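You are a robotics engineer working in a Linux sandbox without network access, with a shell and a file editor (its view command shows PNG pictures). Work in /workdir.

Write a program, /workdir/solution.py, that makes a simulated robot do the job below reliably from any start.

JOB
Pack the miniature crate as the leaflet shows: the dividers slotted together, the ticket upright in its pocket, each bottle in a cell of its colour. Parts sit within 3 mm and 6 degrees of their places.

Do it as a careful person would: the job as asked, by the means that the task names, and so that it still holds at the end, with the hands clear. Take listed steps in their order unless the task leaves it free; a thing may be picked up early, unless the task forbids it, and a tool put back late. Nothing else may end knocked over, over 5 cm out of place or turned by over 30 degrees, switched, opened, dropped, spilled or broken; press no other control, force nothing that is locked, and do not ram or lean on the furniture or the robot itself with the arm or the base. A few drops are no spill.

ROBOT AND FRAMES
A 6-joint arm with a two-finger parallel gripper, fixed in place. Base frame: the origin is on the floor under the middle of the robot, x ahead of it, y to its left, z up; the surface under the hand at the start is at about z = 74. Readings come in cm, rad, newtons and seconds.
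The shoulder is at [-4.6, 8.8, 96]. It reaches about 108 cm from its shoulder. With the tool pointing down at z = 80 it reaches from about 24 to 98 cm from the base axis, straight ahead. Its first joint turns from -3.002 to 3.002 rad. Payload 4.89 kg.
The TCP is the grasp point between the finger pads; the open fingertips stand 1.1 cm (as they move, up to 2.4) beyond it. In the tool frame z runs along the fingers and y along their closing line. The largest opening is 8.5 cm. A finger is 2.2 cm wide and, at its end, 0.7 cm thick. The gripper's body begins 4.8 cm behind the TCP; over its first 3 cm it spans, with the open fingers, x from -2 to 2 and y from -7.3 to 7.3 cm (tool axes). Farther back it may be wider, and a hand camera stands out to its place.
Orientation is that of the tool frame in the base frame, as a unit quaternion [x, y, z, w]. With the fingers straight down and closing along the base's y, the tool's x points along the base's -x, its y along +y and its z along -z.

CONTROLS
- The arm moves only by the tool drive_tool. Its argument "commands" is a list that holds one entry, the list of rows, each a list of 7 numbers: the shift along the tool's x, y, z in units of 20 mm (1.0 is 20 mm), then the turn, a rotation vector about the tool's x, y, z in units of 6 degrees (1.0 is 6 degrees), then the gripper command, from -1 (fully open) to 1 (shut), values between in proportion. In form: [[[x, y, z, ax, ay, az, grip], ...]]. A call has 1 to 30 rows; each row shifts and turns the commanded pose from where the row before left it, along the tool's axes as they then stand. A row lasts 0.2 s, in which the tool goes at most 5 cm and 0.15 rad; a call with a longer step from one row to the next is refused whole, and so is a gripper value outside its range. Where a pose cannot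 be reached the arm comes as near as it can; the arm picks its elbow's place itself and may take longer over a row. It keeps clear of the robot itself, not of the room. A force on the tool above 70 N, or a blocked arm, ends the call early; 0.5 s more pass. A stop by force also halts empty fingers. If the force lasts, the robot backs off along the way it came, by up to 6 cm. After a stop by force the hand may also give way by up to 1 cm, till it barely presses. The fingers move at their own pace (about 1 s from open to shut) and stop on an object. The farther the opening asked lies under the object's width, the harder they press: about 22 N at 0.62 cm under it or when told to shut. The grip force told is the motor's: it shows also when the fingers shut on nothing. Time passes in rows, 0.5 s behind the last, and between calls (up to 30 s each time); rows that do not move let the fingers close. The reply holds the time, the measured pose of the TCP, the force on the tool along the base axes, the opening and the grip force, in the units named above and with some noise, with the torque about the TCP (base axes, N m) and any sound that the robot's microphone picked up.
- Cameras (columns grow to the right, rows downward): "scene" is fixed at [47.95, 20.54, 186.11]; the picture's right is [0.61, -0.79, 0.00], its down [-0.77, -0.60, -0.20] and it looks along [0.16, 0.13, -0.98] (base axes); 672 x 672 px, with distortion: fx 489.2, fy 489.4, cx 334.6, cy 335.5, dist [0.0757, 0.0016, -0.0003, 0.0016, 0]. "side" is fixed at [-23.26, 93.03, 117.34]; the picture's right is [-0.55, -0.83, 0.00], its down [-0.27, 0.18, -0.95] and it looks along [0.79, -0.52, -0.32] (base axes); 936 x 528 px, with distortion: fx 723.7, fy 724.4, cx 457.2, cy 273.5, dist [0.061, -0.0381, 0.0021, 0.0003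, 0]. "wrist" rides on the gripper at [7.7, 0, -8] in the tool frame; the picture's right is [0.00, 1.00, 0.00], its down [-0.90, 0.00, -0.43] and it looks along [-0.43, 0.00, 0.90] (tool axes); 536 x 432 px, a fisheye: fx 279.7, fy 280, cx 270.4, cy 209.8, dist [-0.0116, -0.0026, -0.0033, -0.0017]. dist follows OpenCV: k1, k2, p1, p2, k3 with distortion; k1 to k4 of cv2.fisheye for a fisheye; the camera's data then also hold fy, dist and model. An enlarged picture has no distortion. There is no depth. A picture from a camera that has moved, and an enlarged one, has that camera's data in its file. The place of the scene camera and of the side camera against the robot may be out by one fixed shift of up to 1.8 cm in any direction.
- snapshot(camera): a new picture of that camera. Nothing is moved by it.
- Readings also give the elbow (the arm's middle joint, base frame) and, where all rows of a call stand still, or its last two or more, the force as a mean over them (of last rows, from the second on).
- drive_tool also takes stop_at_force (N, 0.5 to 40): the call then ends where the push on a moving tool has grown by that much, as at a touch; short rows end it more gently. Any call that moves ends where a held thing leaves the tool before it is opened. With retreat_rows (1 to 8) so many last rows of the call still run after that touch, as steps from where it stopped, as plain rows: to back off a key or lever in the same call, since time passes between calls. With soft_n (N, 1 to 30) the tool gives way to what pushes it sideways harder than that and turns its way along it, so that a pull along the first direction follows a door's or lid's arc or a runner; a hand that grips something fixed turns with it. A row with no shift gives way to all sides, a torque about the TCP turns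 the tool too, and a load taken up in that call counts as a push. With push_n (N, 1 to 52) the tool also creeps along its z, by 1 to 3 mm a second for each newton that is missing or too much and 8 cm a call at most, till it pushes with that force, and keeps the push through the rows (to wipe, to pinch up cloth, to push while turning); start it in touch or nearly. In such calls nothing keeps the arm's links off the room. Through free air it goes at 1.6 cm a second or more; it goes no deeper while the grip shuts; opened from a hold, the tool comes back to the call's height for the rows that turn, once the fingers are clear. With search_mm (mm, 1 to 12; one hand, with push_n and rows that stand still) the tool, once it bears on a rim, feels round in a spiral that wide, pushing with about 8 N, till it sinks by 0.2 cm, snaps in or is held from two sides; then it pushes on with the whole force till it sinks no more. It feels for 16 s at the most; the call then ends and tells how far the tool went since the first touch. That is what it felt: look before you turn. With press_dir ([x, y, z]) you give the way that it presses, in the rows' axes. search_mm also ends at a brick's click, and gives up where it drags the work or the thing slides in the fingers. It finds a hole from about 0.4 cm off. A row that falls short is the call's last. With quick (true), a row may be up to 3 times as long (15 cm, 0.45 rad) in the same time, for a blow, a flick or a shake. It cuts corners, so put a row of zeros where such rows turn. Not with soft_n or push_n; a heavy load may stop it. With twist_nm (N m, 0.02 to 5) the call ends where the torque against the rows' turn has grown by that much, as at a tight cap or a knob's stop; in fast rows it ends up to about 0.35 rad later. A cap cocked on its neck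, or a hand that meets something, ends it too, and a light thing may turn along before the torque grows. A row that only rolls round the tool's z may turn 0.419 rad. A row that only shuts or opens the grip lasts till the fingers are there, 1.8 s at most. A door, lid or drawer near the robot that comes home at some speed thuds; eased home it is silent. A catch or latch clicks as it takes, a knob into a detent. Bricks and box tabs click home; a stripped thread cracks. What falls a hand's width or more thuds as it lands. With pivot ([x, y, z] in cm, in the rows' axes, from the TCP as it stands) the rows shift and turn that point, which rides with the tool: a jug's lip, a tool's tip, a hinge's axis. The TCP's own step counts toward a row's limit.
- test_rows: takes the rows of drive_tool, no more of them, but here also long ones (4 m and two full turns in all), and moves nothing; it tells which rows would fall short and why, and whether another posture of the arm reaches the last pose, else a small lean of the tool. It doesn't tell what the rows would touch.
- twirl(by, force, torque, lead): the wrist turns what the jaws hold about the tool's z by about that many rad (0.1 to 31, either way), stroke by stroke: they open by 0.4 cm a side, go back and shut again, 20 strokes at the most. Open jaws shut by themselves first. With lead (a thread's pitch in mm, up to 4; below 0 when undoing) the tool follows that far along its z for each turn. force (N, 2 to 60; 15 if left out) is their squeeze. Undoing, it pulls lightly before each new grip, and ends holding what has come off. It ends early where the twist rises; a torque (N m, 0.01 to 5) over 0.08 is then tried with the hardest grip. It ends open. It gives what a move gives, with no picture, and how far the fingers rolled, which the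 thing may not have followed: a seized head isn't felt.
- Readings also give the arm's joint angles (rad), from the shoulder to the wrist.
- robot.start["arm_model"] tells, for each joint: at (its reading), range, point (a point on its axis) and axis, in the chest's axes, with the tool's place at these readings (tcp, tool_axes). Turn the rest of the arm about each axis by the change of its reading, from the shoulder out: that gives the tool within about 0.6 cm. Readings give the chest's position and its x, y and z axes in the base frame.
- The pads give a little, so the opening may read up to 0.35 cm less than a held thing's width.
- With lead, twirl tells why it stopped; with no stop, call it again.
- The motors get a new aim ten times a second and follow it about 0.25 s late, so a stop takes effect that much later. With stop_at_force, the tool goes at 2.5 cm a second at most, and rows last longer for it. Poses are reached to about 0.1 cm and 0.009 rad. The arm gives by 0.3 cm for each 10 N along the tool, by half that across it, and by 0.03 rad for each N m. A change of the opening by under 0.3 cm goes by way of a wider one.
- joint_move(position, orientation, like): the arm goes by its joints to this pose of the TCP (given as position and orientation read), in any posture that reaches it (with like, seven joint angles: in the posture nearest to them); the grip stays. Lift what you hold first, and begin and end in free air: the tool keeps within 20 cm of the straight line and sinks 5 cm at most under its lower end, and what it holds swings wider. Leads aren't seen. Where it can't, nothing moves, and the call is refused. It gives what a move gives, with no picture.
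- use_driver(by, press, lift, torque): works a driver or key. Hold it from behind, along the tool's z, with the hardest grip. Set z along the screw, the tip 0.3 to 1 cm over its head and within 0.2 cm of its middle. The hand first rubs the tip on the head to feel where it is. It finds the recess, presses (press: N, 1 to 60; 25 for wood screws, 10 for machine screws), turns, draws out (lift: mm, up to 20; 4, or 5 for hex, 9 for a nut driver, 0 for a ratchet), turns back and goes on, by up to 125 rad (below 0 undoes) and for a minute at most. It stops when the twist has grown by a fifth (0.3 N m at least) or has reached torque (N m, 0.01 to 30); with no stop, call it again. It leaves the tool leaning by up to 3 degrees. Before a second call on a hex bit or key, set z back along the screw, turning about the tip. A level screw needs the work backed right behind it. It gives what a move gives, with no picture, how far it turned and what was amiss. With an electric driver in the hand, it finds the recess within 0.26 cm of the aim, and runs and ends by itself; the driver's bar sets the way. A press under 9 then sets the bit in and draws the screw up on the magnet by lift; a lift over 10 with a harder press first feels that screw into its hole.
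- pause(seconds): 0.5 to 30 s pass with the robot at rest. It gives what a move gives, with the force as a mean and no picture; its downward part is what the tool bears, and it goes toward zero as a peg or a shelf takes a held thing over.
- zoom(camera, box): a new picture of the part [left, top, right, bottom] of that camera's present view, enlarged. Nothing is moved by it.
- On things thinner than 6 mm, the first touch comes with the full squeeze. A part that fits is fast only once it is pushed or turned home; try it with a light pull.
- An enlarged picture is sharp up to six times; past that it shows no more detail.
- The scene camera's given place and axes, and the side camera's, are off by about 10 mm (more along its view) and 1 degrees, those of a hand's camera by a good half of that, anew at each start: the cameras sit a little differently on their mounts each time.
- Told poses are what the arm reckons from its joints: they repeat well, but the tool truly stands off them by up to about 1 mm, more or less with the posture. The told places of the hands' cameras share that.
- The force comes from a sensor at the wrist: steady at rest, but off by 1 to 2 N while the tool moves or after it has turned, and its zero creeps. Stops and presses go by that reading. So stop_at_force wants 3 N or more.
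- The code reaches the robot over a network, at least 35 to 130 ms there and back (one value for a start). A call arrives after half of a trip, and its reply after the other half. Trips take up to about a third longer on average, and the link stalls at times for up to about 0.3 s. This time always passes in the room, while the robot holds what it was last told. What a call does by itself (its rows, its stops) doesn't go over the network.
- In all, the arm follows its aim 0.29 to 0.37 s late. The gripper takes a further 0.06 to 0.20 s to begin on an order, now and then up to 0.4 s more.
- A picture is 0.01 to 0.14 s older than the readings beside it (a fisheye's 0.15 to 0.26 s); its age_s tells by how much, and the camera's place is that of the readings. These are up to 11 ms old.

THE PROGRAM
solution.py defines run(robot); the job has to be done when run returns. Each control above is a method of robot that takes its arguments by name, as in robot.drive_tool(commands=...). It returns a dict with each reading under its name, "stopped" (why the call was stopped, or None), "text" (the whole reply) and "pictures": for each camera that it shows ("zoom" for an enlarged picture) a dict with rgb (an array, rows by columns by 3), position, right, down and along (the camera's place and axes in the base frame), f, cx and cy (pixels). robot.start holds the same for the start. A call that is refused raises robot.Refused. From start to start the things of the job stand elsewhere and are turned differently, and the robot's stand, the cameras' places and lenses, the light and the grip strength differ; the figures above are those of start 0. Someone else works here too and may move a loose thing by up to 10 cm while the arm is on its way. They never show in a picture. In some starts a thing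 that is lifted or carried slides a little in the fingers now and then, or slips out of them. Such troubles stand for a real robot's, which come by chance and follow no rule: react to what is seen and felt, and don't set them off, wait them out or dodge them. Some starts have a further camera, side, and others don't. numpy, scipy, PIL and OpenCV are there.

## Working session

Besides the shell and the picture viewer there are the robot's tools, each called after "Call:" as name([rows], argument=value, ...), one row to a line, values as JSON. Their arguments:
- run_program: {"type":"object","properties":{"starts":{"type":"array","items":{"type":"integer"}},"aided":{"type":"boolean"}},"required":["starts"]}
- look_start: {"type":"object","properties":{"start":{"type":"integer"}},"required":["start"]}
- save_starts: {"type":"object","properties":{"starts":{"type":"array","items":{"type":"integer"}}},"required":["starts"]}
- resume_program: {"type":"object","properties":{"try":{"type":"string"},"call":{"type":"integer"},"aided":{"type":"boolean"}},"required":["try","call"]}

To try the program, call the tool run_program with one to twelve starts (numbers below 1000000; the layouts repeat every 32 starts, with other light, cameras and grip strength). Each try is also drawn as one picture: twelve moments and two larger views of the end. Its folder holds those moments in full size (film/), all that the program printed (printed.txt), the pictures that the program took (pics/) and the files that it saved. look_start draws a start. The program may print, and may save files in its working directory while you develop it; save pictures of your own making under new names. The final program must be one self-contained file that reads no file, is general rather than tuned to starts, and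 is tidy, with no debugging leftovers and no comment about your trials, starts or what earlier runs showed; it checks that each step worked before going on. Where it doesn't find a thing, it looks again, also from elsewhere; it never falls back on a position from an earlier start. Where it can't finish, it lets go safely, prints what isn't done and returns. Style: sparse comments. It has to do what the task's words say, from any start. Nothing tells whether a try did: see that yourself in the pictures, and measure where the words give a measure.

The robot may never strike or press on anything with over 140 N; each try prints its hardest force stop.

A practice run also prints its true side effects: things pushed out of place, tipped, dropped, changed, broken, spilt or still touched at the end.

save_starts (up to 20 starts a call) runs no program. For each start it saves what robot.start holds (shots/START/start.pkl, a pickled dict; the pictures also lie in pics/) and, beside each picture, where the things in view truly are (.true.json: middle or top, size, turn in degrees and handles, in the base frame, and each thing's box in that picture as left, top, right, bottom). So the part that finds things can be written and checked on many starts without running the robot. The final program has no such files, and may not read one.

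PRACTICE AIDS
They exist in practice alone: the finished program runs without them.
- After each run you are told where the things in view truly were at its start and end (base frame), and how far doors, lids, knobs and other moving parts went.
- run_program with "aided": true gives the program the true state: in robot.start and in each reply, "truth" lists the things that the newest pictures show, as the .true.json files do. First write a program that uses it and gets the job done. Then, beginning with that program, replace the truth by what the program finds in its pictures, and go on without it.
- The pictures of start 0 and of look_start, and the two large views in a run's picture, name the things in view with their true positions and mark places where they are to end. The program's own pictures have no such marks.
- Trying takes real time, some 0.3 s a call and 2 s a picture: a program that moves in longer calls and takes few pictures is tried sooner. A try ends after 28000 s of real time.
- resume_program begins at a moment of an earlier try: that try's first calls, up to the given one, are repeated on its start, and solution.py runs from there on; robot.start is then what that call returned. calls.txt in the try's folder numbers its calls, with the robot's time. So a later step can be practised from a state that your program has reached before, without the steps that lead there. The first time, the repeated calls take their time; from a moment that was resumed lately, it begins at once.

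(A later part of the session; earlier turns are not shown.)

View /workdir/v/a.png

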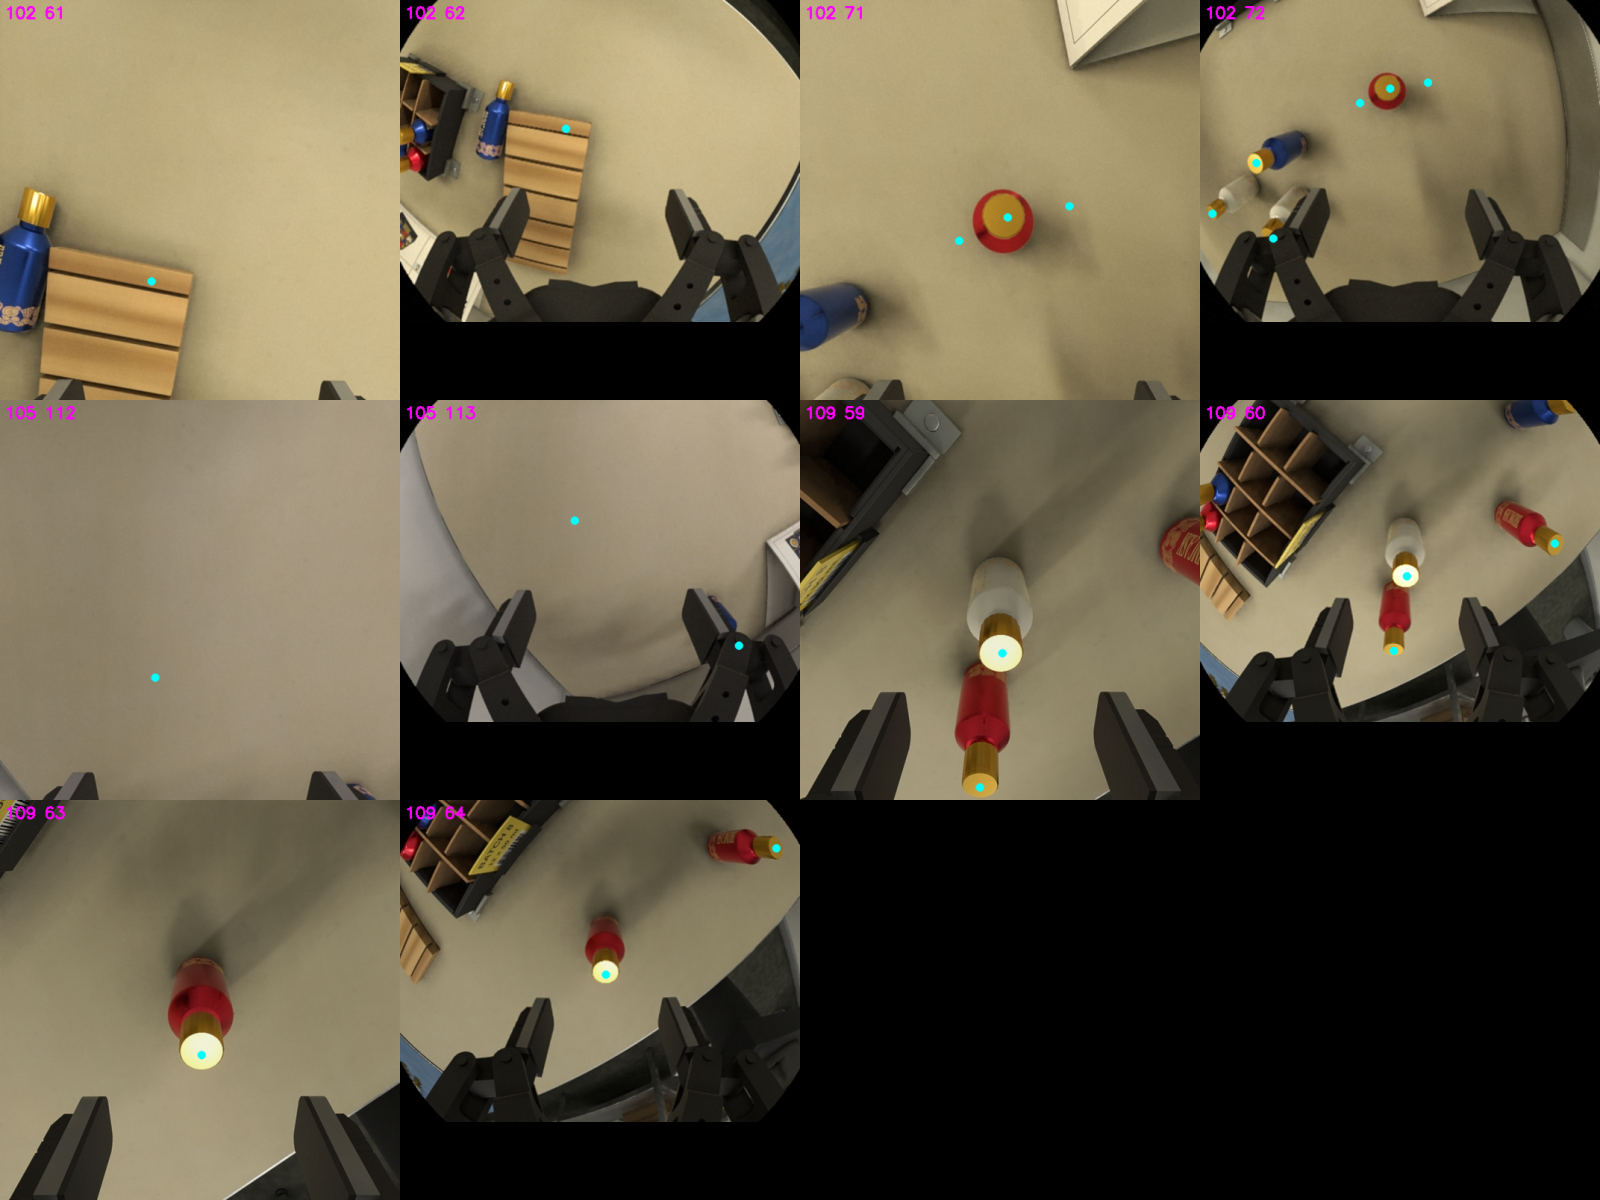

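```bash
cd /workdir/dev; wc -l p*.py; cat build.py; cat p1_base.py
```

```text
   337 p1_base.py
   107 p2_shapes.py
   444 p3_vision.py
   273 p4_bench.py
   510 p5_job.py
   242 p6_job.py
    19 phantoms.py
  1932 total
import sys,re
src=''.join(open(f'/workdir/dev/{f}.py').read() for f in ('p1_base','p2_shapes','p3_vision','p4_bench','p5_job','p6_job'))
if 'final' in sys.argv:
    src=re.sub(r'(?ms)^ *#D\n.*?^ *#E\n','',src)
    src=re.sub(r'(?m)^ *(dbg\(|self\.tag = |self\.log_truth\().*\n','',src)
    src=re.sub(r'\n{4,}','\n\n\n',src)
    src=re.sub(r'\n\n\n(    +\S)',r'\n\n\1',src)
open('/workdir/solution.py','w').write(src)
compile(src,'solution.py','exec')
print(len(src.splitlines()),'lines')
"""Packs the miniature crate: dividers, ticket, then twelve bottles, as the leaflet shows.

Lengths are in cm, angles in rad. A tool pose is a position and a rotation matrix in the base frame.
"""
import contextlib
import copy
import itertools

import cv2
import numpy as np
from scipy.spatial.distance import cdist
from scipy.spatial.transform import Rotation

TABLE = 74.0
UP = np.array([0.0, 0.0, 1.0])
TOOL_DOWN = np.diag([-1.0, 1.0, -1.0])
FULL_OPEN = 8.5
HAND_HEIGHT, CARRY_HEIGHT = TABLE + 11.3, TABLE + 12.8
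HAND_CAMERA = np.array([7.7, 0.0, -8.0])
BODY_RADIUS = 44.0


class Trouble(Exception):
    """A step that cannot be finished."""


class Mishap(Exception):
    """An attempt that went wrong and is worth making again."""


class Blocked(Mishap):
    """A place that the hand cannot get to."""


class Slipped(Mishap):
    """The held thing has left the fingers."""


def rot(vector):
    return cv2.Rodrigues(np.asarray(vector, float))[0]


def turn_of(matrix):
    return Rotation.from_matrix(matrix).as_rotvec()


def wrap(angle, period=2 * np.pi):
    return (angle + period / 2) % period - period / 2


def unit(v):
    v = np.asarray(v, float)
    return v / (np.linalg.norm(v, axis=-1, keepdims=True) + 1e-12)


def heading(angle):
    return np.array([np.cos(angle), np.sin(angle), 0.0])


def bearing(v):
    return float(np.arctan2(v[1], v[0]))


def at_height(p, z):
    return np.array([p[0], p[1], z], float)


def flat_distance(a, b):
    return float(np.hypot(a[0] - b[0], a[1] - b[1]))


def tool(yaw, lean=0.0):
    """Fingers down, the hand camera looking towards yaw; a positive lean points the fingers that way too."""
    return rot(yaw * UP) @ TOOL_DOWN @ rot([0.0, -lean, 0.0])


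class Pose:
    def __init__(self, p, R=None):
        self.p = np.array(p, float)
        self.R = np.eye(3) if R is None else np.array(R, float)

    def __call__(self, points):
        return np.asarray(points, float) @ self.R.T + self.p

    def __mul__(self, other):
        return Pose(self(other.p), self.R @ other.R)

    def inverse(self):
        return Pose(-self.p @ self.R, self.R.T)

    def shifted(self, by):
        return Pose(self.p + by, self.R)

    def at(self, z):
        return Pose(at_height(self.p, z), self.R)

    def nudged(self, x):
        return self * Pose(x[:3], rot(x[3:6]))

    @property
    def yaw(self):
        return bearing(self.R[:, 0])


def standing(x, y, z, yaw):
    return Pose([x, y, z], rot(yaw * UP))


class Kinematics:
    """Closed-form joint angles of the arm, elbow up, to tell what is in reach."""

    def __init__(self, start):
        model = start["arm_model"]
        point, axis = np.array(model["point"]), np.array(model["axis"])
        chest = np.array(start["chest position"])
        self.foot = chest + point[0]
        normal = unit(axis[1])
        planar = lambda v: np.linalg.norm(v - (v @ normal) * normal)
        self.upper, self.fore = planar(point[3] - point[1]), planar(point[4] - point[3])
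        wrist = point[5] + axis[5] * ((point[6] - point[5]) @ axis[5])
        self.side = (wrist - point[0]) @ normal
        self.knuckle = planar(wrist - point[4])
        self.hand = np.linalg.norm(np.array(model["tcp"]) - wrist)
        self.roll_limit = min(abs(np.array(model["range"][6])))

    def wrist(self, pose):
        """The first joint, the wrist's centre as seen from that joint, and the axes of the two joints before it."""
        wrist = pose.p - self.hand * pose.R[:, 2] - self.foot
        swing = bearing(wrist) - np.arcsin(min(1.0, self.side / max(np.hypot(*wrist[:2]), 1e-6)))
        normal = heading(swing + np.pi / 2)
        return swing, wrist, normal, unit(np.cross(normal, pose.R[:, 2]))

    def wrist_clearance(self, pose, obstacles):
        _, wrist, normal, link = self.wrist(pose)
        corner = wrist + self.knuckle * link
        balls = self.foot + np.r_[np.linspace(wrist - 2 * link, corner, 4), np.linspace(corner + 2 * normal, corner - 15 * normal, 5)]
        return min(cdist(balls, obstacles).min(initial=np.inf), balls[:, 2].min() - TABLE) - 5.0

    def solve(self, pose):
        """Returns the first joint, the wrist roll and the reach to spare."""
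        swing, wrist, normal, link = self.wrist(pose)
        inner = wrist + self.knuckle * link - self.side * normal
        roll = np.arctan2(-link @ pose.R[:, 1], link @ pose.R[:, 0])
        span = np.linalg.norm(inner)
        return swing, roll, min(self.upper + self.fore - span, span - 22.0)

    def reaches(self, *poses, spare=1.0):
        for pose in poses:
            _, roll, left = self.solve(pose)
            if left < spare or abs(roll) > self.roll_limit - 0.08:
                return False
        return True

    def eased(self, pose):
        """The pose itself, or tilted outwards about the TCP just enough to come within reach."""
        axis = np.cross(unit(at_height(pose.p - self.foot, 0)), UP)
        for angle in np.arange(0, 0.9, 0.04):
            tilted = Pose(pose.p, rot(angle * axis) @ pose.R)
            if self.solve(tilted)[2] >= 1.2:
                return tilted
        return pose

    def split(self, pose):
        """An orientation as a tilt and a yaw, the yaw unwrapped as the wrist has to turn."""
        axis = np.cross(-UP, pose.R[:, 2])
        tilt = unit(axis) * np.arctan2(np.linalg.norm(axis), -pose.R[2, 2])
        yaw = bearing(-(rot(-tilt) @ pose.R)[:, 0])
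        swing, roll, _ = self.solve(pose)
        return np.r_[tilt[:2], swing - roll + wrap(yaw - swing + roll)]


class Arm:
    """Absolute moves on top of drive_tool's relative rows."""

    def __init__(self, robot):
        self.robot = robot
        self.kin = Kinematics(robot.start)
        self.opening = FULL_OPEN
        self.least_width = None
        self.note(robot.start)
        self.aim = self.pose

    def note(self, reply):
        self.reply = reply
        self.pose = Pose(reply["position"], Rotation.from_quat(reply["orientation"]).as_matrix())
        self.width = reply["width"]
        self.wrench = np.r_[reply.get("mean force", reply["wrist_force"]), np.array(reply["wrist_torque"]) * 100]
        return reply["stopped"]

    def drive(self, rows, **options):
        grip = float(np.clip(1 - 2 * self.opening / FULL_OPEN, -1, 1))
        try:
            return self.note(self.robot.drive_tool(commands=[[[*map(float, row), grip] for row in rows]], **options))
        except self.robot.Refused as refusal:
            return f"the move was refused ({refusal})"

    def path(self, goals, step, last=None):
        """Poses along straight legs through the goals, easing in and out of each leg."""
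        poses, last = [], last or self.aim
        for goal in goals:
            a, b = self.kin.split(last), self.kin.split(goal)
            length = max(np.linalg.norm(goal.p - last.p) / step, np.linalg.norm(b - a) / 0.135)
            ramp = [0.3, 0.7] if length > 2 and step > 0.6 else []
            body = length - 2 * sum(ramp)
            count = int(max(1, np.ceil(body)))
            shares = np.array(ramp + [body / count + 1e-9] * count + ramp[::-1])
            for s in np.cumsum(shares) / shares.sum():
                c = a + s * (b - a)
                poses.append(Pose(last.p + s * (goal.p - last.p), rot([c[0], c[1], 0.0]) @ tool(c[2])))
            last = goal
        return poses

    def move(self, *goals, step=4.0, rest=0, touch=None, push=None, free=True):
        """Returns whether a touch of that many newtons ended the move; push is a force to keep up on the way."""
        poses = self.path(goals, step)
        poses += poses[-1:] * rest
        for part in np.array_split(np.arange(len(poses)), int(np.ceil(len(poses) / 30))):
            rows, begin = [], self.aim
            for i in part:
                delta = self.aim.inverse() * poses[i]
                rows.append(np.r_[delta.p / 2, turn_of(delta.R) / np.radians(6)].round(6))
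                self.aim = poses[i]
            stopped = self.drive(rows, **({"stop_at_force": touch} if touch else {"push_n": push} if push else {}))
            miss = self.aim.inverse() * self.pose
            dbg('move', np.round(self.aim.p, 2), 'miss', np.round(self.pose.p - self.aim.p, 2), np.round(turn_of(miss.R), 3), 'F', self.wrench.round(1), 'w', self.width, self.reply['finger_force'], 't', self.reply['clock'], (stopped or '')[:70], touch or '', extra(self.reply))
            touched = bool(stopped) and "row's line" in stopped
            astray = np.linalg.norm(miss.p) > 1.5 or np.linalg.norm(turn_of(miss.R)) > 0.08
            if touched:
                way = unit(self.aim.p - begin.p)
                self.aim = self.aim.shifted(way * (way @ (self.pose.p - self.aim.p)))
            elif stopped or astray or push:
                self.aim = self.pose
            if self.least_width and (self.width < self.least_width or "left the tool" in (stopped or "")):
                self.least_width = None
                raise Slipped("it slipped out of the fingers")
            if touched:
                return True
            if stopped or astray:
                raise Mishap(stopped or "the arm fell short")
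        if free and not touch:
            self.trust_reading()
        return False

    def trust_reading(self):
        """In free air the reading tells where the commanded pose has drifted to."""
        miss = self.aim.inverse() * self.pose
        self.aim = self.aim.nudged(np.r_[0.7 * miss.p, 0.5 * turn_of(miss.R)])

    def fingers(self, opening):
        self.opening, self.least_width = opening, None
        self.drive([np.zeros(6)])
        dbg('fingers', opening, '->', self.width, self.reply['finger_force'], 'F', self.wrench.round(1), 't', self.reply['clock'], self.reply['stopped'] or '', extra(self.reply))
        return self.width


class View:
    """A picture with its camera."""

    def __init__(self, picture):
        self.rgb = picture["rgb"]
        axes = np.array([picture["right"], picture["down"], picture["along"]], float).T
        self.told = Pose(picture["position"], Rotation.from_matrix(axes).as_matrix())
        self.pose = self.told
        self.f = np.array([picture["f"], picture.get("fy", picture["f"])], float)
        self.c = np.array([picture["cx"], picture["cy"]], float)
        self.dist = np.array(picture.get("dist", np.zeros(5)), float)
        self.fisheye = picture.get("model") == "fisheye"

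    def corrected(self, error):
        view = copy.copy(self)
        view.pose = self.told.nudged(error)
        return view

    def project(self, points):
        q = (np.asarray(points, float) - self.pose.p) @ self.pose.R
        k = self.dist
        if self.fisheye:
            r = np.hypot(q[..., 0], q[..., 1]) + 1e-9
            t = np.arctan2(r, q[..., 2])
            t2 = t * t
            xy = q[..., :2] * (t * (1 + t2 * (k[0] + t2 * (k[1] + t2 * (k[2] + t2 * k[3])))) / r)[..., None]
        else:
            xy = q[..., :2] / np.maximum(q[..., 2:], 1e-3)
            if k.any():
                x, y = xy[..., 0], xy[..., 1]
                r2 = np.minimum(x * x + y * y, 1.5)
                gain = 1 + r2 * (k[0] + r2 * (k[1] + r2 * k[4]))
                xy = np.stack([x * gain + 2 * k[2] * x * y + k[3] * (r2 + 2 * x * x),
                               y * gain + k[2] * (r2 + 2 * y * y) + 2 * k[3] * x * y], -1)
        return xy * self.f + self.c

    def rays(self, pixels):
        pixels = np.asarray(pixels, float).reshape(-1, 1, 2)
        K = np.array([[self.f[0], 0, self.c[0]], [0, self.f[1], self.c[1]], [0, 0, 1]])
        if self.fisheye:
            xy = cv2.fisheye.undistortPoints(pixels, K, self.dist[:4])
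        else:
            xy = cv2.undistortPoints(pixels, K, self.dist)
        return unit(np.c_[xy.reshape(-1, 2), np.ones(len(pixels))] @ self.pose.R.T)

    def on_plane(self, pixels, z):
        rays = self.rays(pixels)
        return self.pose.p + rays * ((z - self.pose.p[2]) / rays[:, 2])[:, None]

    def sees(self, points, border=2):
        pixels = self.project(points)
        size = np.array(self.rgb.shape[1::-1])
        inside = ((pixels >= border) & (pixels <= size - 1 - border)).all(-1)
        if self.fisheye:
            inside &= np.linalg.norm(pixels - self.c, axis=-1) < 0.52 * size[0]
        return inside & ((np.asarray(points, float) - self.pose.p) @ self.pose.R[:, 2] > 0.5)


def sample(image, pixels):
    """Bilinear values of a float image at any array of pixels; NaN outside it."""
    flat = np.asarray(pixels, np.float32).reshape(-1, 2)
    grid = np.resize(flat, (len(flat) // 1024 + 1, 1024, 2))
    values = cv2.remap(image, grid, None, cv2.INTER_LINEAR, borderValue=(np.nan,) * 4)
    return values.reshape(-1, *image.shape[2:])[:len(flat)].reshape(np.shape(pixels)[:-1] + image.shape[2:])

#D
LOG = []
def dbg(*a):
    if not LOG: LOG.append(open('log.txt', 'w'))
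    print(*a, file=LOG[0], flush=True)

def extra(reply):
    known = ('clock', 'position', 'orientation', 'wrist_', 'width', 'finger_force', 'joint', 'elbow', 'chest', 'mean force', 'stopped')
    out = ' | '.join(l for l in reply['text'].split('\n') if not l.startswith(known))
    things = reply.get('truth')
    things = things.get('things') if isinstance(things, dict) else things
    if things and reply['finger_force'] > 5:
        t = min(things, key=lambda t: np.linalg.norm(np.array(t['centre']) - reply['position']))
        R = Rotation.from_quat(reply['orientation']).as_matrix()
        out += ' HELD %s %s tilt %s z %s' % (t['name'], np.round((np.array(t['centre']) - reply['position']) @ R, 2), t['tilt'], t['foot_top_z'])
    return out
#E
```

```bash
cd /workdir/dev; cat p2_shapes.py p3_vision.py
```

```text
# Shapes. Convex pieces are given by their corners, obstacles by points on their skin.

def box(x, y, z):
    return np.array(list(itertools.product(x, y, z)), float)


def lathe(profile, sides=32):
    angle = np.arange(sides) * 2 * np.pi / sides
    return np.concatenate([np.c_[r * np.cos(angle), r * np.sin(angle), np.full(sides, z)] for z, r in profile])


def span(low, high, spacing=0.6):
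    return np.linspace(low, high, int(np.ceil((high - low) / spacing)) + 1)


def fence(x, y, heights):
    return np.r_[box(span(-x, x), (-y, y), heights), box((-x, x), span(-y, y), heights)]


class Plate:
    """A divider or the ticket. Its origin is the middle of its top edge, with x along that edge.
    Its marks (slots or barcode) and the blank points beside them tell the top from the foot."""

    def __init__(self, name, length, height, thickness, tint, chamfer, marks, blank, depths):
        self.name, self.length, self.height, self.thickness, self.tint = name, length, height, thickness, tint
        a, b = length / 2, thickness / 2
        self.corners = np.r_[box((-a, a), (-b, b), (0, 2 * chamfer - height)),
                             box((chamfer - a, a - chamfer), (-b, b), (-height,))]
        self.skin = box(span(-a, a), (-b, b), span(-height, 0, 0.75))
        self.narrow = min(length, height)
        self.middle, self.foot = np.array([0, 0, -height / 2]), np.array([0, 0, -height])
        self.edges = [Pose(self.middle, rot([0, turn, 0])) * Pose([0, 0, out])
                      for turn, out in ((0, height / 2), (np.pi, height / 2), (np.pi / 2, a), (-np.pi / 2, a))[:2 + 2 * (length < height)]]
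        self.marks, self.blank = (box(np.r_[x, -np.array(x)], (0,), -span(*depths, 0.2)) for x in (marks, blank))

    def upper(self, depth):
        """The piece of it that lies within this depth of the top edge."""
        return [(np.maximum(self.corners, [-np.inf, -np.inf, -depth]), self.tint)]


LONG = Plate("long divider", 16.8, 6.0, 0.3, "wood", 0.3, (0, 4.1), (0.7, 3.4, 4.8), (0.7, 2.5))
SHORT = Plate("short divider", 12.7, 6.0, 0.3, "wood", 0.3, (2.05,), (1.35, 2.75), (3.5, 5.3))
TICKET = Plate("ticket", 5.6, 6.6, 0.2, "ticket", 0.0, (0.3, 0.9, 1.5), (2.5,), (4.2, 5.2))
HALF_TURN = standing(0, 0, 0, np.pi)

# The crate's origin is on the table under its middle; its pocket is on the -y side.
CRATE_HALF = np.array([8.74, 6.69])
RIM, FLOOR, PITCH, WALL = 5.35, 0.4, 4.1, 0.7
GRID_TOP = FLOOR + LONG.height
CRATE = box((-CRATE_HALF[0], CRATE_HALF[0]), (-CRATE_HALF[1], CRATE_HALF[1]), (0, RIM))
POCKET_Y, POCKET_FLOOR, POCKET_TOP = -6.86, 1.4, 3.45
POCKET_LIP = box(span(-2.8, 2.8), (-7.15,), (POCKET_TOP,))
BRACKETS = box((-10.8, -9.8, 9.8, 10.8), (-6.6, -5.4, -4.2, 4.2, 5.4, 6.6), (0.7,))
CRATE_SKIN = np.r_[fence(*CRATE_HALF, (1.5, 3, 3.8, 4.6, RIM)), fence(*CRATE_HALF - WALL, (3.5, RIM)), POCKET_LIP, BRACKETS]
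CELLS = [np.array([(column - 1.5) * PITCH, (1 - row) * PITCH, FLOOR]) for row in range(3) for column in range(4)]

# The rack's slots run along its x; the first holds the ticket.
RACK_HALF, RACK_FLOOR, RACK_TOP = (5.0, 11.6), 0.6, 2.2
RACK = box(*[(-half, half) for half in RACK_HALF], (0, RACK_TOP))
RACK_SKIN = np.r_[box(*[span(-half, half) for half in RACK_HALF], (RACK_TOP,)), fence(*RACK_HALF, (0.8, 1.5))]

# A bottle's origin is the middle of its foot.
BOTTLE_R, BOTTLE_H, CAP_R, CAP_FOOT = 1.75, 9.8, 0.97, 7.65
BODY = lathe([(0, 1.55), (0.25, BOTTLE_R), (6.0, BOTTLE_R), (7.3, 0.85)])
CAP = lathe([(CAP_FOOT, CAP_R), (BOTTLE_H, CAP_R)])
BOTTLE_SKIN = lathe([(z, BOTTLE_R) for z in span(0, 6, 1)] + [(6.7, 1.3)] + [(z, CAP_R) for z in span(7.4, BOTTLE_H)], 16)
BOTTLE_HULL = lathe([(0, 2.0), (6.5, 2.0), (BOTTLE_H + 0.2, 1.2)], 12)
COLOURS = ("red", "blue", "white")

# The leaflet's origin is the middle of the discs in its view from above; it leans back towards +y.
LEAFLET_LEAN, DISC_PITCH, DISC_RISE = 0.52, 2.08, 4.8
LEAFLET_SKIN = box(span(-35, 8, 1.2), (0,), span(-DISC_RISE, 26, 1.2)) @ rot([-LEAFLET_LEAN, 0, 0]).T


def fingertip(opening):
    """How far the fingertips stand beyond the TCP."""
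    return np.sqrt(32.66 - (opening / 2 - 0.6) ** 2) - 3.315


def hand_boxes(opening):
    """The half of the hand on the tool's +y side, as boxes: lowest and highest corner."""
    pad, tip = opening / 2, fingertip(opening)
    return np.array([[(-1.1, pad, tip - 0.8), (1.1, pad + 0.75, tip)],
                     [(-1.1, pad, tip - 3.9), (1.1, pad + 1.35, tip - 0.8)],
                     [(-1.9, pad, -4.8), (1.9, pad + 3.05, tip - 3.9)],
                     [(-2.0, -1, -9.5), (2.0, 6.4 + opening / 9, -4.8)],
                     [(-4.0, -1, -21), (4.0, 4.2, -7.5)],
                     [(3.0, -1, -12.5), (10.4, 1.6, -7.0)],
                     [(-6.5, -1, -32), (6.5, 6.5, -21)]])


def hand_pieces(opening):
    return [box(*corners.T) * [1, side, 1] for corners in hand_boxes(opening) for side in (1, -1)]


def clearance(pose, opening, obstacles):
    """The hand's distance from the obstacles and the table, 3 at the most."""
    local = pose.inverse()(obstacles)
    local = local[(abs(local - [2, 0, -14]) < [12, 11, 20]).all(1)]
    local[:, 1] = abs(local[:, 1])
    boxes = hand_boxes(opening)
    gaps = np.maximum(boxes[:, None, 0] - local, local - boxes[:, None, 1]).max(2)
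    upward = pose.R[2] * [1, -np.sign(pose.R[2, 1]), 1]
    lowest = pose.p[2] + (boxes * upward).min(1).sum(1).min()
    return min(gaps.min(initial=3.0), lowest - TABLE)


# Seeing

# Mixes of red, green and blue (each over the table's) that are high on one material and zero on the table.
TINTS = {"dark": (-1, 0, 1), "wood": (1, -1, 0), "ticket": (-1.2, 2.2, -1), "gold": (0, 1, -1),
         "red": (1, -1, 0), "blue": (-0.5, -0.5, 1), "white": (-1, -1, 2)}
LEAST_STEP = {"dark": 0.15, "wood": 0.04, "ticket": 0.12, "gold": 0.1, "red": 0.1, "blue": 0.06, "white": 0.06}


def table_colour(view, centre, near, far):
    """The commonest bright colour of the table top in a ring round a point."""
    grid = np.mgrid[-far:far:1.0, -far:far:1.0, 0:1].reshape(3, -1).T
    points = at_height(centre, TABLE) + grid[(np.hypot(*grid.T[:2]) >= near) & (np.hypot(*grid.T[:2]) <= far)]
    smooth = cv2.GaussianBlur(view.rgb.astype(np.float32), (0, 0), 1.5)
    colours = sample(smooth, view.project(points[view.sees(points)])) + 1
    if len(colours) < 50:
        return None
    colours = colours[colours[:, 1] >= 0.5 * np.percentile(colours[:, 1], 80)]
    hue = np.log(colours[:, [0, 2]] / colours[:, 1:2])
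    trials = hue[::len(hue) // 300 + 1]
    alike = np.linalg.norm(hue[None] - trials[:, None], axis=2) < 0.02
    return np.median(colours[alike[alike.sum(1).argmax()]], axis=0)


class Picture(View):
    """A view whose colours are measured against the table's."""

    def __init__(self, picture, table, error):
        super().__init__(picture)
        self.pose = self.told.nudged(error)
        self.colour = cv2.GaussianBlur(self.rgb.astype(np.float32), (0, 0), 0.9) / np.float32(table)
        self.cache = {}
        self.hand = []

    def tint(self, name):
        if name not in self.cache:
            mix = self.colour @ np.float32(TINTS[name])
            # The crate is told from its shadow by its hue, and from pale metal by its darkness.
            self.cache[name] = 3.5 * np.clip(mix, -0.05, 0.1) - self.colour.mean(2) if name == "dark" else mix
        return self.cache[name]

    def mask(self, name):
        if "masks" not in self.cache:
            r, g, b = np.log(self.colour + 0.025).transpose(2, 0, 1)
            warm, cool, lit = r - g, b - g, self.colour.max(2) > 0.18
            level = self.rgb / max(215.0, np.sort(self.rgb[..., 0], axis=None)[-40])
            burnt = np.uint8((level.min(2) > 0.84) & (level[..., :2].min(2) > 0.98))
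            glare = ((level[..., 0] > 0.97) & (level[..., 1] > 0.88) & (cool < 0.02)
                     | (g > 0.4) & (cool < -0.07) & (warm < 0.07) | (cv2.morphologyEx(burnt, cv2.MORPH_OPEN, np.ones((5, 5))) > 0))
            masks = {"dark": (g < -0.45) & (abs(warm + 0.05) < 0.15) & (cool > 0.08) & (cool < 0.42),
                     "red": lit & (warm > 0.55) & (cool > -0.45),
                     "blue": lit & (cool > 0.45) & (warm < 0.1),
                     "white": (g > -0.45) & (cool > 0.045) & (cool < 0.3) & (abs(warm + 0.03) < 0.1),
                     "gold": lit & (cool < -0.45) & (warm < 0.05 - 0.36 * cool) & (warm > -0.12) | glare,
                     "ticket": lit & (cool < -0.35) & (warm < -0.22 * cool),
                     "wood": lit & (warm > 0.08) & (warm < 0.55) & (cool < -0.03) & (cool > -2.2 * warm),
                     "table": (g > -1.2) & (abs(warm) < 0.06) & (abs(cool) < 0.06)}
            self.cache["masks"] = {key: value.astype(np.float32) for key, value in masks.items()}
        return self.cache["masks"][name]

    def share(self, name, points):
        """How much of the given points shows that material."""
        values = sample(self.mask(name), self.project(points))
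        return np.nan_to_num(values).mean(-1)

    def from_above(self, image, centre, z, half, cell):
        """An image as a map of the plane at height z; the first index is x."""
        steps = np.arange(-half, half + 1e-6, cell)
        grid = np.stack(np.meshgrid(centre[0] + steps, centre[1] + steps, [z], indexing="ij"), -1)[:, :, 0]
        return np.float32(np.nan_to_num(sample(image, self.project(grid))) * self.sees(grid)), grid


def hull_order(view, points):
    rays = unit(points - view.pose.p)
    axis = unit(rays.mean(0))
    across = unit(np.cross(axis, view.pose.R[:, 0]))
    flat = np.c_[rays @ across, rays @ np.cross(axis, across)] / np.maximum(rays @ axis, 0.05)[:, None]
    return cv2.convexHull(np.float32(flat * 1000), returnPoints=False)[:, 0]


def outline(view, corners, spacing):
    """Points on a convex piece's silhouette, and the outward directions there."""
    ring = corners[hull_order(view, corners)]
    points, outward = [], []
    for a, b in zip(ring, np.roll(ring, -1, axis=0)):
        normal = unit(np.cross(b - a, a - view.pose.p))
        normal *= np.sign(normal @ (a - corners.mean(0)))
        count = int(np.linalg.norm(b - a) / spacing) + (3 if len(corners) < 20 else 1)
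        points.append(a + np.outer((np.arange(count) + 1) / (count + 1), b - a))
        outward.append(np.tile(normal, (count, 1)))
    return np.concatenate(points), np.concatenate(outward)


def covered(view, points, corners, margin=0.0):
    """Which points lie, for this camera, within a convex piece's silhouette."""
    ring = corners[hull_order(view, corners)] - view.pose.p
    normals = unit(np.cross(ring, np.roll(ring, -1, axis=0)))
    normals *= np.sign(normals @ ring.mean(0))[:, None]
    return ((points - view.pose.p) @ normals.T > -margin * np.linalg.norm(points - view.pose.p, axis=-1)[..., None]
            / np.linalg.norm(ring.mean(0))).all(-1)


def in_view(view, pieces):
    return [piece for piece in pieces if view.sees(piece, -100).any()]


def hidden(view, points, cover=()):
    """Which points the hand or the given pieces hide."""
    pieces = view.hand + in_view(view, cover)
    return np.any([np.zeros(len(points), bool)] + [covered(view, points, piece, 0.12) for piece in pieces], 0)


def in_sight(view, pose, points, tint):
    return ~hidden(view, points)


def edge_planes(view, points, outward, tint, reach):
    """Seeks the material's edge across each outline point. Returns which were found, and for those
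    the normals (camera axes) of the planes through the camera and the edge."""
    steps = np.linspace(-1, 1, 2 * int(np.clip(reach / 0.012, 12, 60)) + 1) * (reach + 0.06)
    line = points[:, None] + steps[None, :, None] * outward[:, None]
    profile = sample(view.tint(tint), view.project(line))
    profile[~view.sees(line)] = np.nan
    gap = max(1, int(round(0.05 / (steps[1] - steps[0]))))
    drop = np.nan_to_num(profile[:, :-2 * gap] - profile[:, 2 * gap:])
    if tint != "dark":
        drop *= profile[:, 2 * gap:] < 0.75 * profile[:, :-2 * gap]
    best = np.clip((drop * np.exp(-0.3 * (steps[gap:-gap] / reach) ** 2)).argmax(1), 1, drop.shape[1] - 2)
    before, peak, after = (drop[np.arange(len(drop)), best + k] for k in (-1, 0, 1))
    shift = np.clip(0.5 * (before - after) / np.minimum(before - 2 * peak + after, -1e-6), -1, 1)
    edge = points + outward * (steps[best + gap] + shift * (steps[1] - steps[0]))[:, None]
    ray = unit(edge - view.pose.p)
    normal = unit(outward - ray * (outward * ray).sum(1)[:, None])
    found = peak > LEAST_STEP[tint] * 0.6
    return found, normal[found] @ view.pose.R


def settle(residuals, x, sigma, scale):
    """Robust Gauss-Newton; sigma is the prior spread of x about zero, and zero holds a value fixed."""
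    free = np.flatnonzero(sigma)
    x = x.copy()
    for _ in range(6):
        r = residuals(x)
        J = np.stack([(residuals(x + 1e-4 * np.eye(len(x))[i]) - r) / 1e-4 for i in free], 1)
        weight = 1 / (1 + (r / scale) ** 2) ** 2 / 0.05 ** 2
        prior = 1 / sigma[free] ** 2
        x[free] -= np.linalg.solve(J.T @ (J * weight[:, None]) + np.diag(prior), J.T @ (weight * r) + prior * x[free])
    return x


class Fit:
    """Moves a model until its outline lies on the edges in the views. With camera_sigma, the
    views' common mounting error is found as well."""

    def __init__(self, views, pieces, pose, sigma, reaches, keep=None, camera_sigma=np.zeros(6), error=None):
        x = np.r_[np.zeros(6), np.zeros(6) if error is None else error]
        sigma = np.r_[sigma, camera_sigma].astype(float)
        eye = (lambda view, x: view.pose) if error is None else (lambda view, x: view.told.nudged(x[6:]))
        self.support, self.marks = 0.0, []
        for reach in reaches:
            marks, tried, now = [], 0, pose.nudged(x[:6])
            for view in views:
                view = copy.copy(view)
                view.pose = eye(view, x)
                for corners, tint in pieces:
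                    points, outward = outline(view, now(corners), 0.35)
                    use = view.sees(points, 4) & (keep(view, now, points, tint) if keep else True)
                    if use.any():
                        found, normals = edge_planes(view, points[use], outward[use], tint, reach)
                        marks.append((view, now.inverse()(points[use][found]), normals))
                        tried += use.sum()
            if sum(len(mark[1]) for mark in marks) < 6:
                self.support = 0.0
                break

            def residuals(x):
                model = pose.nudged(x[:6])
                return np.concatenate([((eye(view, x).inverse() * model)(points) * normals).sum(1)
                                       for view, points, normals in marks])

            x = settle(residuals, x, sigma, max(0.06, reach / 2))
            close = abs(residuals(x)) < 0.07
            self.support = close.sum() / tried
            self.marks = np.concatenate([mark[1] for mark in marks])[close]
            #D
            self.debug = (marks, residuals(x))
            #E
        self.pose, self.shift, self.error = pose.nudged(x[:6]), x[:6], x[6:]


def find_crate(view, centre, half):
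    """The dark rectangle of the crate's size with the table all round it, or None."""
    cell = 0.5
    dark, grid = view.from_above(view.mask("dark"), centre, TABLE + RIM - 1, half, cell)
    table, _ = view.from_above(view.mask("table"), centre, TABLE + RIM - 1, half, cell)
    x, y = np.mgrid[-34:35, -34:35] * cell
    best = (0.62, None)
    for yaw in np.arange(0, np.pi, np.pi / 30):
        u, v = x * np.cos(yaw) + y * np.sin(yaw), y * np.cos(yaw) - x * np.sin(yaw)
        beyond = np.maximum(abs(u) - CRATE_HALF[0], abs(v) - CRATE_HALF[1])
        inside, ring = np.float32(beyond < -0.3), np.float32((beyond > 0.8) & (beyond < 3.5))
        blur = lambda image, kernel: cv2.filter2D(image, -1, kernel / kernel.sum(), borderType=0)
        score = blur(dark, inside) ** 2 * (1 - blur(dark, ring)) * np.minimum(1, 0.4 + 1.2 * blur(table, ring))
        i = np.unravel_index(score.argmax(), score.shape)
        if score[i] > best[0]:
            best = (score[i], standing(*grid[i][:2], TABLE, yaw))
    return best[1]


def crate_edges(view, crate, points, tint):
    """The rim's edges against the table, away from the pocket on either side."""
    x, y, z = crate.inverse()(points).T
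    eye = crate.inverse()(view.pose.p)
    clear = np.where(abs(x) > CRATE_HALF[0] - 0.01, CRATE_HALF[0] - eye[0] * np.sign(x), CRATE_HALF[1] - eye[1] * np.sign(y))
    return (z > RIM - 0.01) & (clear > 1.0) & ((abs(x) > 4.2) | (clear > 5.0))


def read_leaflet(view, crate):
    """The colours in the leaflet's view from above, as rows from the back, and the leaflet's pose; or None."""
    count, _, stats, centres = cv2.connectedComponentsWithStats(np.uint8(view.mask("gold")))
    centres = centres[1:][stats[1:, 4] >= 8]
    if not 12 <= len(centres) <= 400:
        return None
    cells = np.array([(c, r) for r in range(3) for c in range(4)], float)
    angle = np.arange(16) * np.pi / 8
    rings = cells[:, None] + 0.345 * np.c_[np.cos(angle), np.sin(angle)]
    best = (0.8, None)
    for corner in centres:
        near = centres[np.argsort(np.linalg.norm(centres - corner, axis=1))[1:6]] - corner
        for right, down in itertools.permutations(near, 2):
            if right[0] * down[1] - right[1] * down[0] < 0.6 * np.linalg.norm(right) * np.linalg.norm(down):
                continue
            guess = corner + cells @ [right, down]
            gaps = np.linalg.norm(guess[:, None] - centres, axis=2)
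            if gaps.min(1).max() > 0.6 * np.linalg.norm(right) or len(set(gaps.argmin(1))) < 12:
                continue
            dots = centres[gaps.argmin(1)]
            H = cv2.findHomography(cells, dots)[0]
            if H is None:
                continue
            warp = lambda p: cv2.perspectiveTransform(p.reshape(-1, 1, 2), H).reshape(p.shape)
            spots = view.on_plane(dots, TABLE + 4)
            upright = flat_distance(spots[:4].mean(0), crate.p) > flat_distance(spots[8:].mean(0), crate.p)
            if not upright or abs(warp(cells) - dots).max() > 0.1 * np.linalg.norm(right):
                continue
            shares = np.nan_to_num([sample(view.mask(colour), warp(rings)).mean(1) for colour in COLOURS])
            if shares.max(0).mean() > best[0] and shares.max(0).min() > 0.55:
                row = view.on_plane(dots[4:8], TABLE + DISC_RISE * np.cos(LEAFLET_LEAN))
                if abs(np.linalg.norm(row[3] - row[0]) / (3 * DISC_PITCH) - 1) < 0.25:
                    pose = standing(*row.mean(0), bearing(row[3] - row[0]))
                    best = (shares.max(0).mean(), ([COLOURS[i] for i in shares.argmax(0)], pose))
    return best[1]


def colourful_patch(view):
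    """The box round the places where red, blue, gold and paper lie close together: the leaflet's drawings."""
    size = int(view.f[0] * 0.16) | 1
    near = [cv2.blur(view.mask(name), (size, size)) > least for name, least in (("red", 0.002), ("white", 0.25))]
    near.append(cv2.blur(view.mask("table"), (size, size)) < 0.3)
    count, _, stats, _ = cv2.connectedComponentsWithStats(cv2.dilate(np.uint8(np.all(near, 0)), np.ones((size, size))))
    return [(x, y, x + w, y + h) for x, y, w, h, _ in sorted(stats[1:], key=lambda s: -s[4])[:3]]


def silhouette(view, pieces, shrink=1):
    image = np.zeros((view.rgb.shape[0] // shrink, view.rgb.shape[1] // shrink), np.uint8)
    for corners in pieces:
        pixels = np.clip((view.project(corners) + 0.5) / shrink - 0.5, -4000, 4000)
        cv2.fillConvexPoly(image, cv2.convexHull(np.int32(pixels * 8)), 1, shift=3)
    return image


def find_patch(view, mask, crate, width):
    """The middle of the mask's largest patch of about that width on the table, or None."""
    patches, grid = view.from_above(mask, crate.p, TABLE + 3, 70, 0.5)
    score = cv2.blur(patches, (2 * width + 1, 2 * width + 1))
    i = np.unravel_index(score.argmax(), score.shape)
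    near = (np.linalg.norm(grid - grid[i], axis=-1) < 0.8 * width) & (patches > 0.5)
    return grid[near].mean(0) if score[i] > 0.25 else None


def find_rack(view, centre, parts):
    """The pose at which the rack, with these parts in it, best covers the wood in the picture, or None."""
    size = (view.rgb.shape[1] // 3, view.rgb.shape[0] // 3)
    small = lambda name: cv2.resize(view.mask(name), size, interpolation=cv2.INTER_AREA)
    gain = np.maximum(small("wood"), small("ticket")) - small("table")
    yellow = small("ticket")
    pieces = [part.slot(part.plate.corners) for part in parts] + [RACK]
    tickets = [part.slot(TICKET.corners) for part in parts if part.plate is TICKET]

    def score(x):
        rack = standing(x[0], x[1], TABLE, x[2])
        whole, ticket = (silhouette(view, map(rack, group), 3) for group in (pieces, tickets))
        return (gain * whole).sum() + 2 * (yellow * ticket).sum(), whole.sum()

    def climb(x, steps):
        top = score(x)[0]
        for step in steps:
            moves = np.r_[np.eye(3), -np.eye(3)] * [step, step, step / 10]
            for _ in range(12):
                value, there = max(((score(x + move)[0], x + move) for move in moves), key=lambda t: t[0])
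                if value <= top:
                    break
                top, x = value, there
        return top, x

    tops = sorted((climb(np.r_[centre[:2], yaw], (2.0, 1.0)) for yaw in np.arange(12) * np.pi / 6), key=lambda t: -t[0])
    top, x = max((climb(x, (1.0, 0.5, 0.25, 0.12, 0.06)) for _, x in tops[:3]), key=lambda t: t[0])
    #D
    dbg('rack score', top / max(1, score(x)[1]), np.round(x, 2), np.degrees(x[2]))
    #E
    return standing(x[0], x[1], TABLE, x[2]) if top > 0.7 * max(1, score(x)[1]) else None


def stray_map(view, plate, known):
    """Above zero where the plate's material shows outside the known things, below zero where it cannot be."""
    material = np.maximum(view.mask("ticket"), view.mask("gold")) if plate is TICKET else view.mask("wood")
    material = cv2.morphologyEx(material, cv2.MORPH_CLOSE, np.ones((7, 7)))
    clear = 1 - cv2.dilate(silhouette(view, in_view(view, known) + view.hand), np.ones((5, 5)))
    return clear * (material - (1 - material) * (0.3 + 0.7 * view.mask("table")))


def find_plate(views, plate, centre, known):
    """The pose, at any tilt, in which the plate best covers what the known things leave unexplained; or None."""
    cells = box(span(0.5, plate.length - 0.5, 1.1) - plate.length / 2, (0,), span(0.5, plate.height - 0.5, 1.1) - plate.height / 2)
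    maps = [cv2.GaussianBlur(stray_map(view, plate, known), (0, 0), 0.35 * view.f[0] / np.linalg.norm(centre - view.pose.p))
            for view in views]

    def score(x):
        R = Rotation.from_euler("ZYX", x[:, 3:]).as_matrix()
        points = x[:, None, :3] + cells @ R.transpose(0, 2, 1)
        total = 3 * np.minimum(0, points[..., 2].min(1) - TABLE)
        for view, gain in zip(views, maps):
            ray = x[:, :3] - view.pose.p
            area = (abs((unit(ray) * R[:, :, 1]).sum(1)) + 0.08) * (25 / np.linalg.norm(ray, axis=1)) ** 2
            total += area * np.nan_to_num(sample(gain, view.project(points))).mean(1)
        return total * plate.length * plate.height / len(views)

    random = np.random.default_rng(0)
    x = random.uniform([-10, -10, 0.2, 0, -0.15, 0], [10, 10, 7, np.pi, 0.15, np.pi], (12000, 6)) + np.r_[centre[:2], TABLE, 0, 0, 0]
    for count, step in zip(np.geomspace(120, 6, 30).astype(int), np.geomspace(1.2, 0.04, 30)):
        x = x[np.argsort(-score(x))[:count]]
        trials = x + step * random.normal(size=(40, count, 6)) * [1, 1, 0.7, 0.15, 0.08, 0.25] * (np.arange(40) > 0)[:, None, None]
        x = trials[score(trials.reshape(-1, 6)).reshape(40, count).argmax(0), np.arange(count)]
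    best = x[score(x).argmax()]
    rough = Pose(best[:3], Rotation.from_euler("ZYX", best[3:]).as_matrix())
    fits = [Fit(views, [(plate.corners - plate.middle, plate.tint)], Pose(rough.p, rough.R @ edge.R), np.array([1, 1, 1, 0.3, 0.1, 0.1]),
                (0.7, 0.5, 0.3, 0.15, 0.1), lambda view, pose, points, tint: ~hidden(view, points, known)) for edge in plate.edges[::2]]
    fit = max(fits, key=lambda fit: fit.support)
    dbg('supports', [round(fit.support, 2) for fit in fits])
    dbg('find_plate', score(x).max().round(1), best.round(2).tolist(), fit.shift.round(2), round(fit.support, 2), len(fit.marks))
    if fit.support < 0.45 or len(fit.marks) < 25:
        return None
    level = lambda points: np.nan_to_num([sample(view.tint(plate.tint), view.project(points)).mean() for view in views]).mean()
    ways = [fit.pose * Pose(np.zeros(3), rot([turn, 0, 0])) * Pose(-plate.middle) for turn in (0, np.pi)]
    dbg('ways', ['%.2f %.2f' % (pose.R[2, 2], level(pose(plate.marks)) / level(pose(plate.blank))) for pose in ways])
    pose = min(ways, key=lambda pose: level(pose(plate.marks)) / level(pose(plate.blank)) - 0.4 * (pose.R[2, 2] > 0.85))
    return pose if pose.R[2, 1] > 0 else pose * HALF_TURN


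class Part:
    """A plate with its slot in the rack and its seat in the crate."""

    def __init__(self, plate, slot, x, y, yaw=0.0):
        self.plate, self.name, self.skin = plate, plate.name, plate.skin
        self.slot = Pose([0, 4.0 * slot - 10, RACK_FLOOR + plate.height])
        self.seat = standing(x, y, (POCKET_FLOOR if plate is TICKET else FLOOR) + plate.height, yaw)
        self.pose = None
        self.place = "rack"
        self.refusals = 0


class Bottle:
    skin = BOTTLE_SKIN

    def __init__(self, colour, pose, score=0.0):
        self.colour, self.pose, self.score = colour, pose, score
        self.name = colour + " bottle"
        self.failures = 0

    @property
    def upright(self):
        return self.pose.R[2, 2] > 0.9

    @property
    def middle(self):
        return self.pose([0, 0, BOTTLE_H / 2])

    @property
    def pieces(self):
        return [(CAP, "gold"), (BODY, self.colour)]


def bottle_edges(view, pose, points, tint):
    return ~hidden(view, points, [] if tint == "gold" else [pose(CAP)])


def cap_shows(view, pose):
    return view.share("gold", pose(lathe([(BOTTLE_H, 0.2), (BOTTLE_H, 0.5)], 8))) > 0.6


def lying(cap, yaw):
    """The pose of a bottle on its side, from the middle of its cap and the way that it points."""
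    return Pose(cap - heading(yaw) * (CAP_FOOT + BOTTLE_H) / 2, rot(yaw * UP) @ rot([0, np.pi / 2, 0]))


def judge_bottle(view, pose):
    """How well a bottle at this pose explains the picture, and its colour."""
    body = pose(lathe([(z, 1.4) for z in (1.5, 3, 4.5, 5.5, 6.2)], 10))
    cap = pose(lathe([(z, 0.6) for z in (8.2, 8.8, 9.4)], 6))
    body = body[~covered(view, body, pose(CAP), 0.15)]
    if len(body) < 5 or not view.sees(cap).all():
        return 0.0, COLOURS[0]
    shares = [view.share(colour, body) for colour in COLOURS]
    colour = COLOURS[int(np.argmax(shares))]
    points, outward = outline(view, pose(BODY[::2]), 0.7)
    spill = view.share(colour, points + 0.7 * outward)
    points, outward = outline(view, pose(CAP[::2]), 0.7)
    spill = max(spill, view.share("gold", points + 0.5 * outward))
    return max(shares) * view.share("gold", cap) * (1 - 0.8 * spill), colour


def find_bottles(view, floor, cover):
    """All bottles in a picture that stand or lie at that height, found from their gold caps.
    Gold that is partly hidden, or that belongs to the cover, is never taken for a lying bottle's cap."""
    _, _, stats, centres = cv2.connectedComponentsWithStats(np.uint8(view.mask("gold")))
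    bottles = []
    for area, centre in zip(stats[1:, 4], centres[1:]):
        if area < 8 or view.rays(centre)[0, 2] > -0.25:
            continue
        foot = at_height(view.on_plane(centre, floor + (CAP_FOOT + BOTTLE_H) / 2)[0], floor)
        expected = cv2.contourArea(cv2.convexHull(np.float32(view.project(foot + CAP))))
        if not 0.25 < area / max(expected, 1) < 1.7:
            continue
        trials = [Pose(foot)]
        cap = view.on_plane(centre, floor + BOTTLE_R)
        ring = cap + lathe([(0, 1.8)], 8)
        if (judge_bottle(view, trials[0])[0] < 0.75 and view.sees(ring).all()
                and not hidden(view, ring).any() and not hidden(view, cap, cover).any()):
            trials += [lying(cap[0], yaw) for yaw in np.arange(36) * np.pi / 18]
        (score, colour), pose = max(((judge_bottle(view, pose), pose) for pose in trials), key=lambda t: t[0][0])
        if score > 0.42:
            bottles.append(Bottle(colour, pose, score))
    return bottles
```

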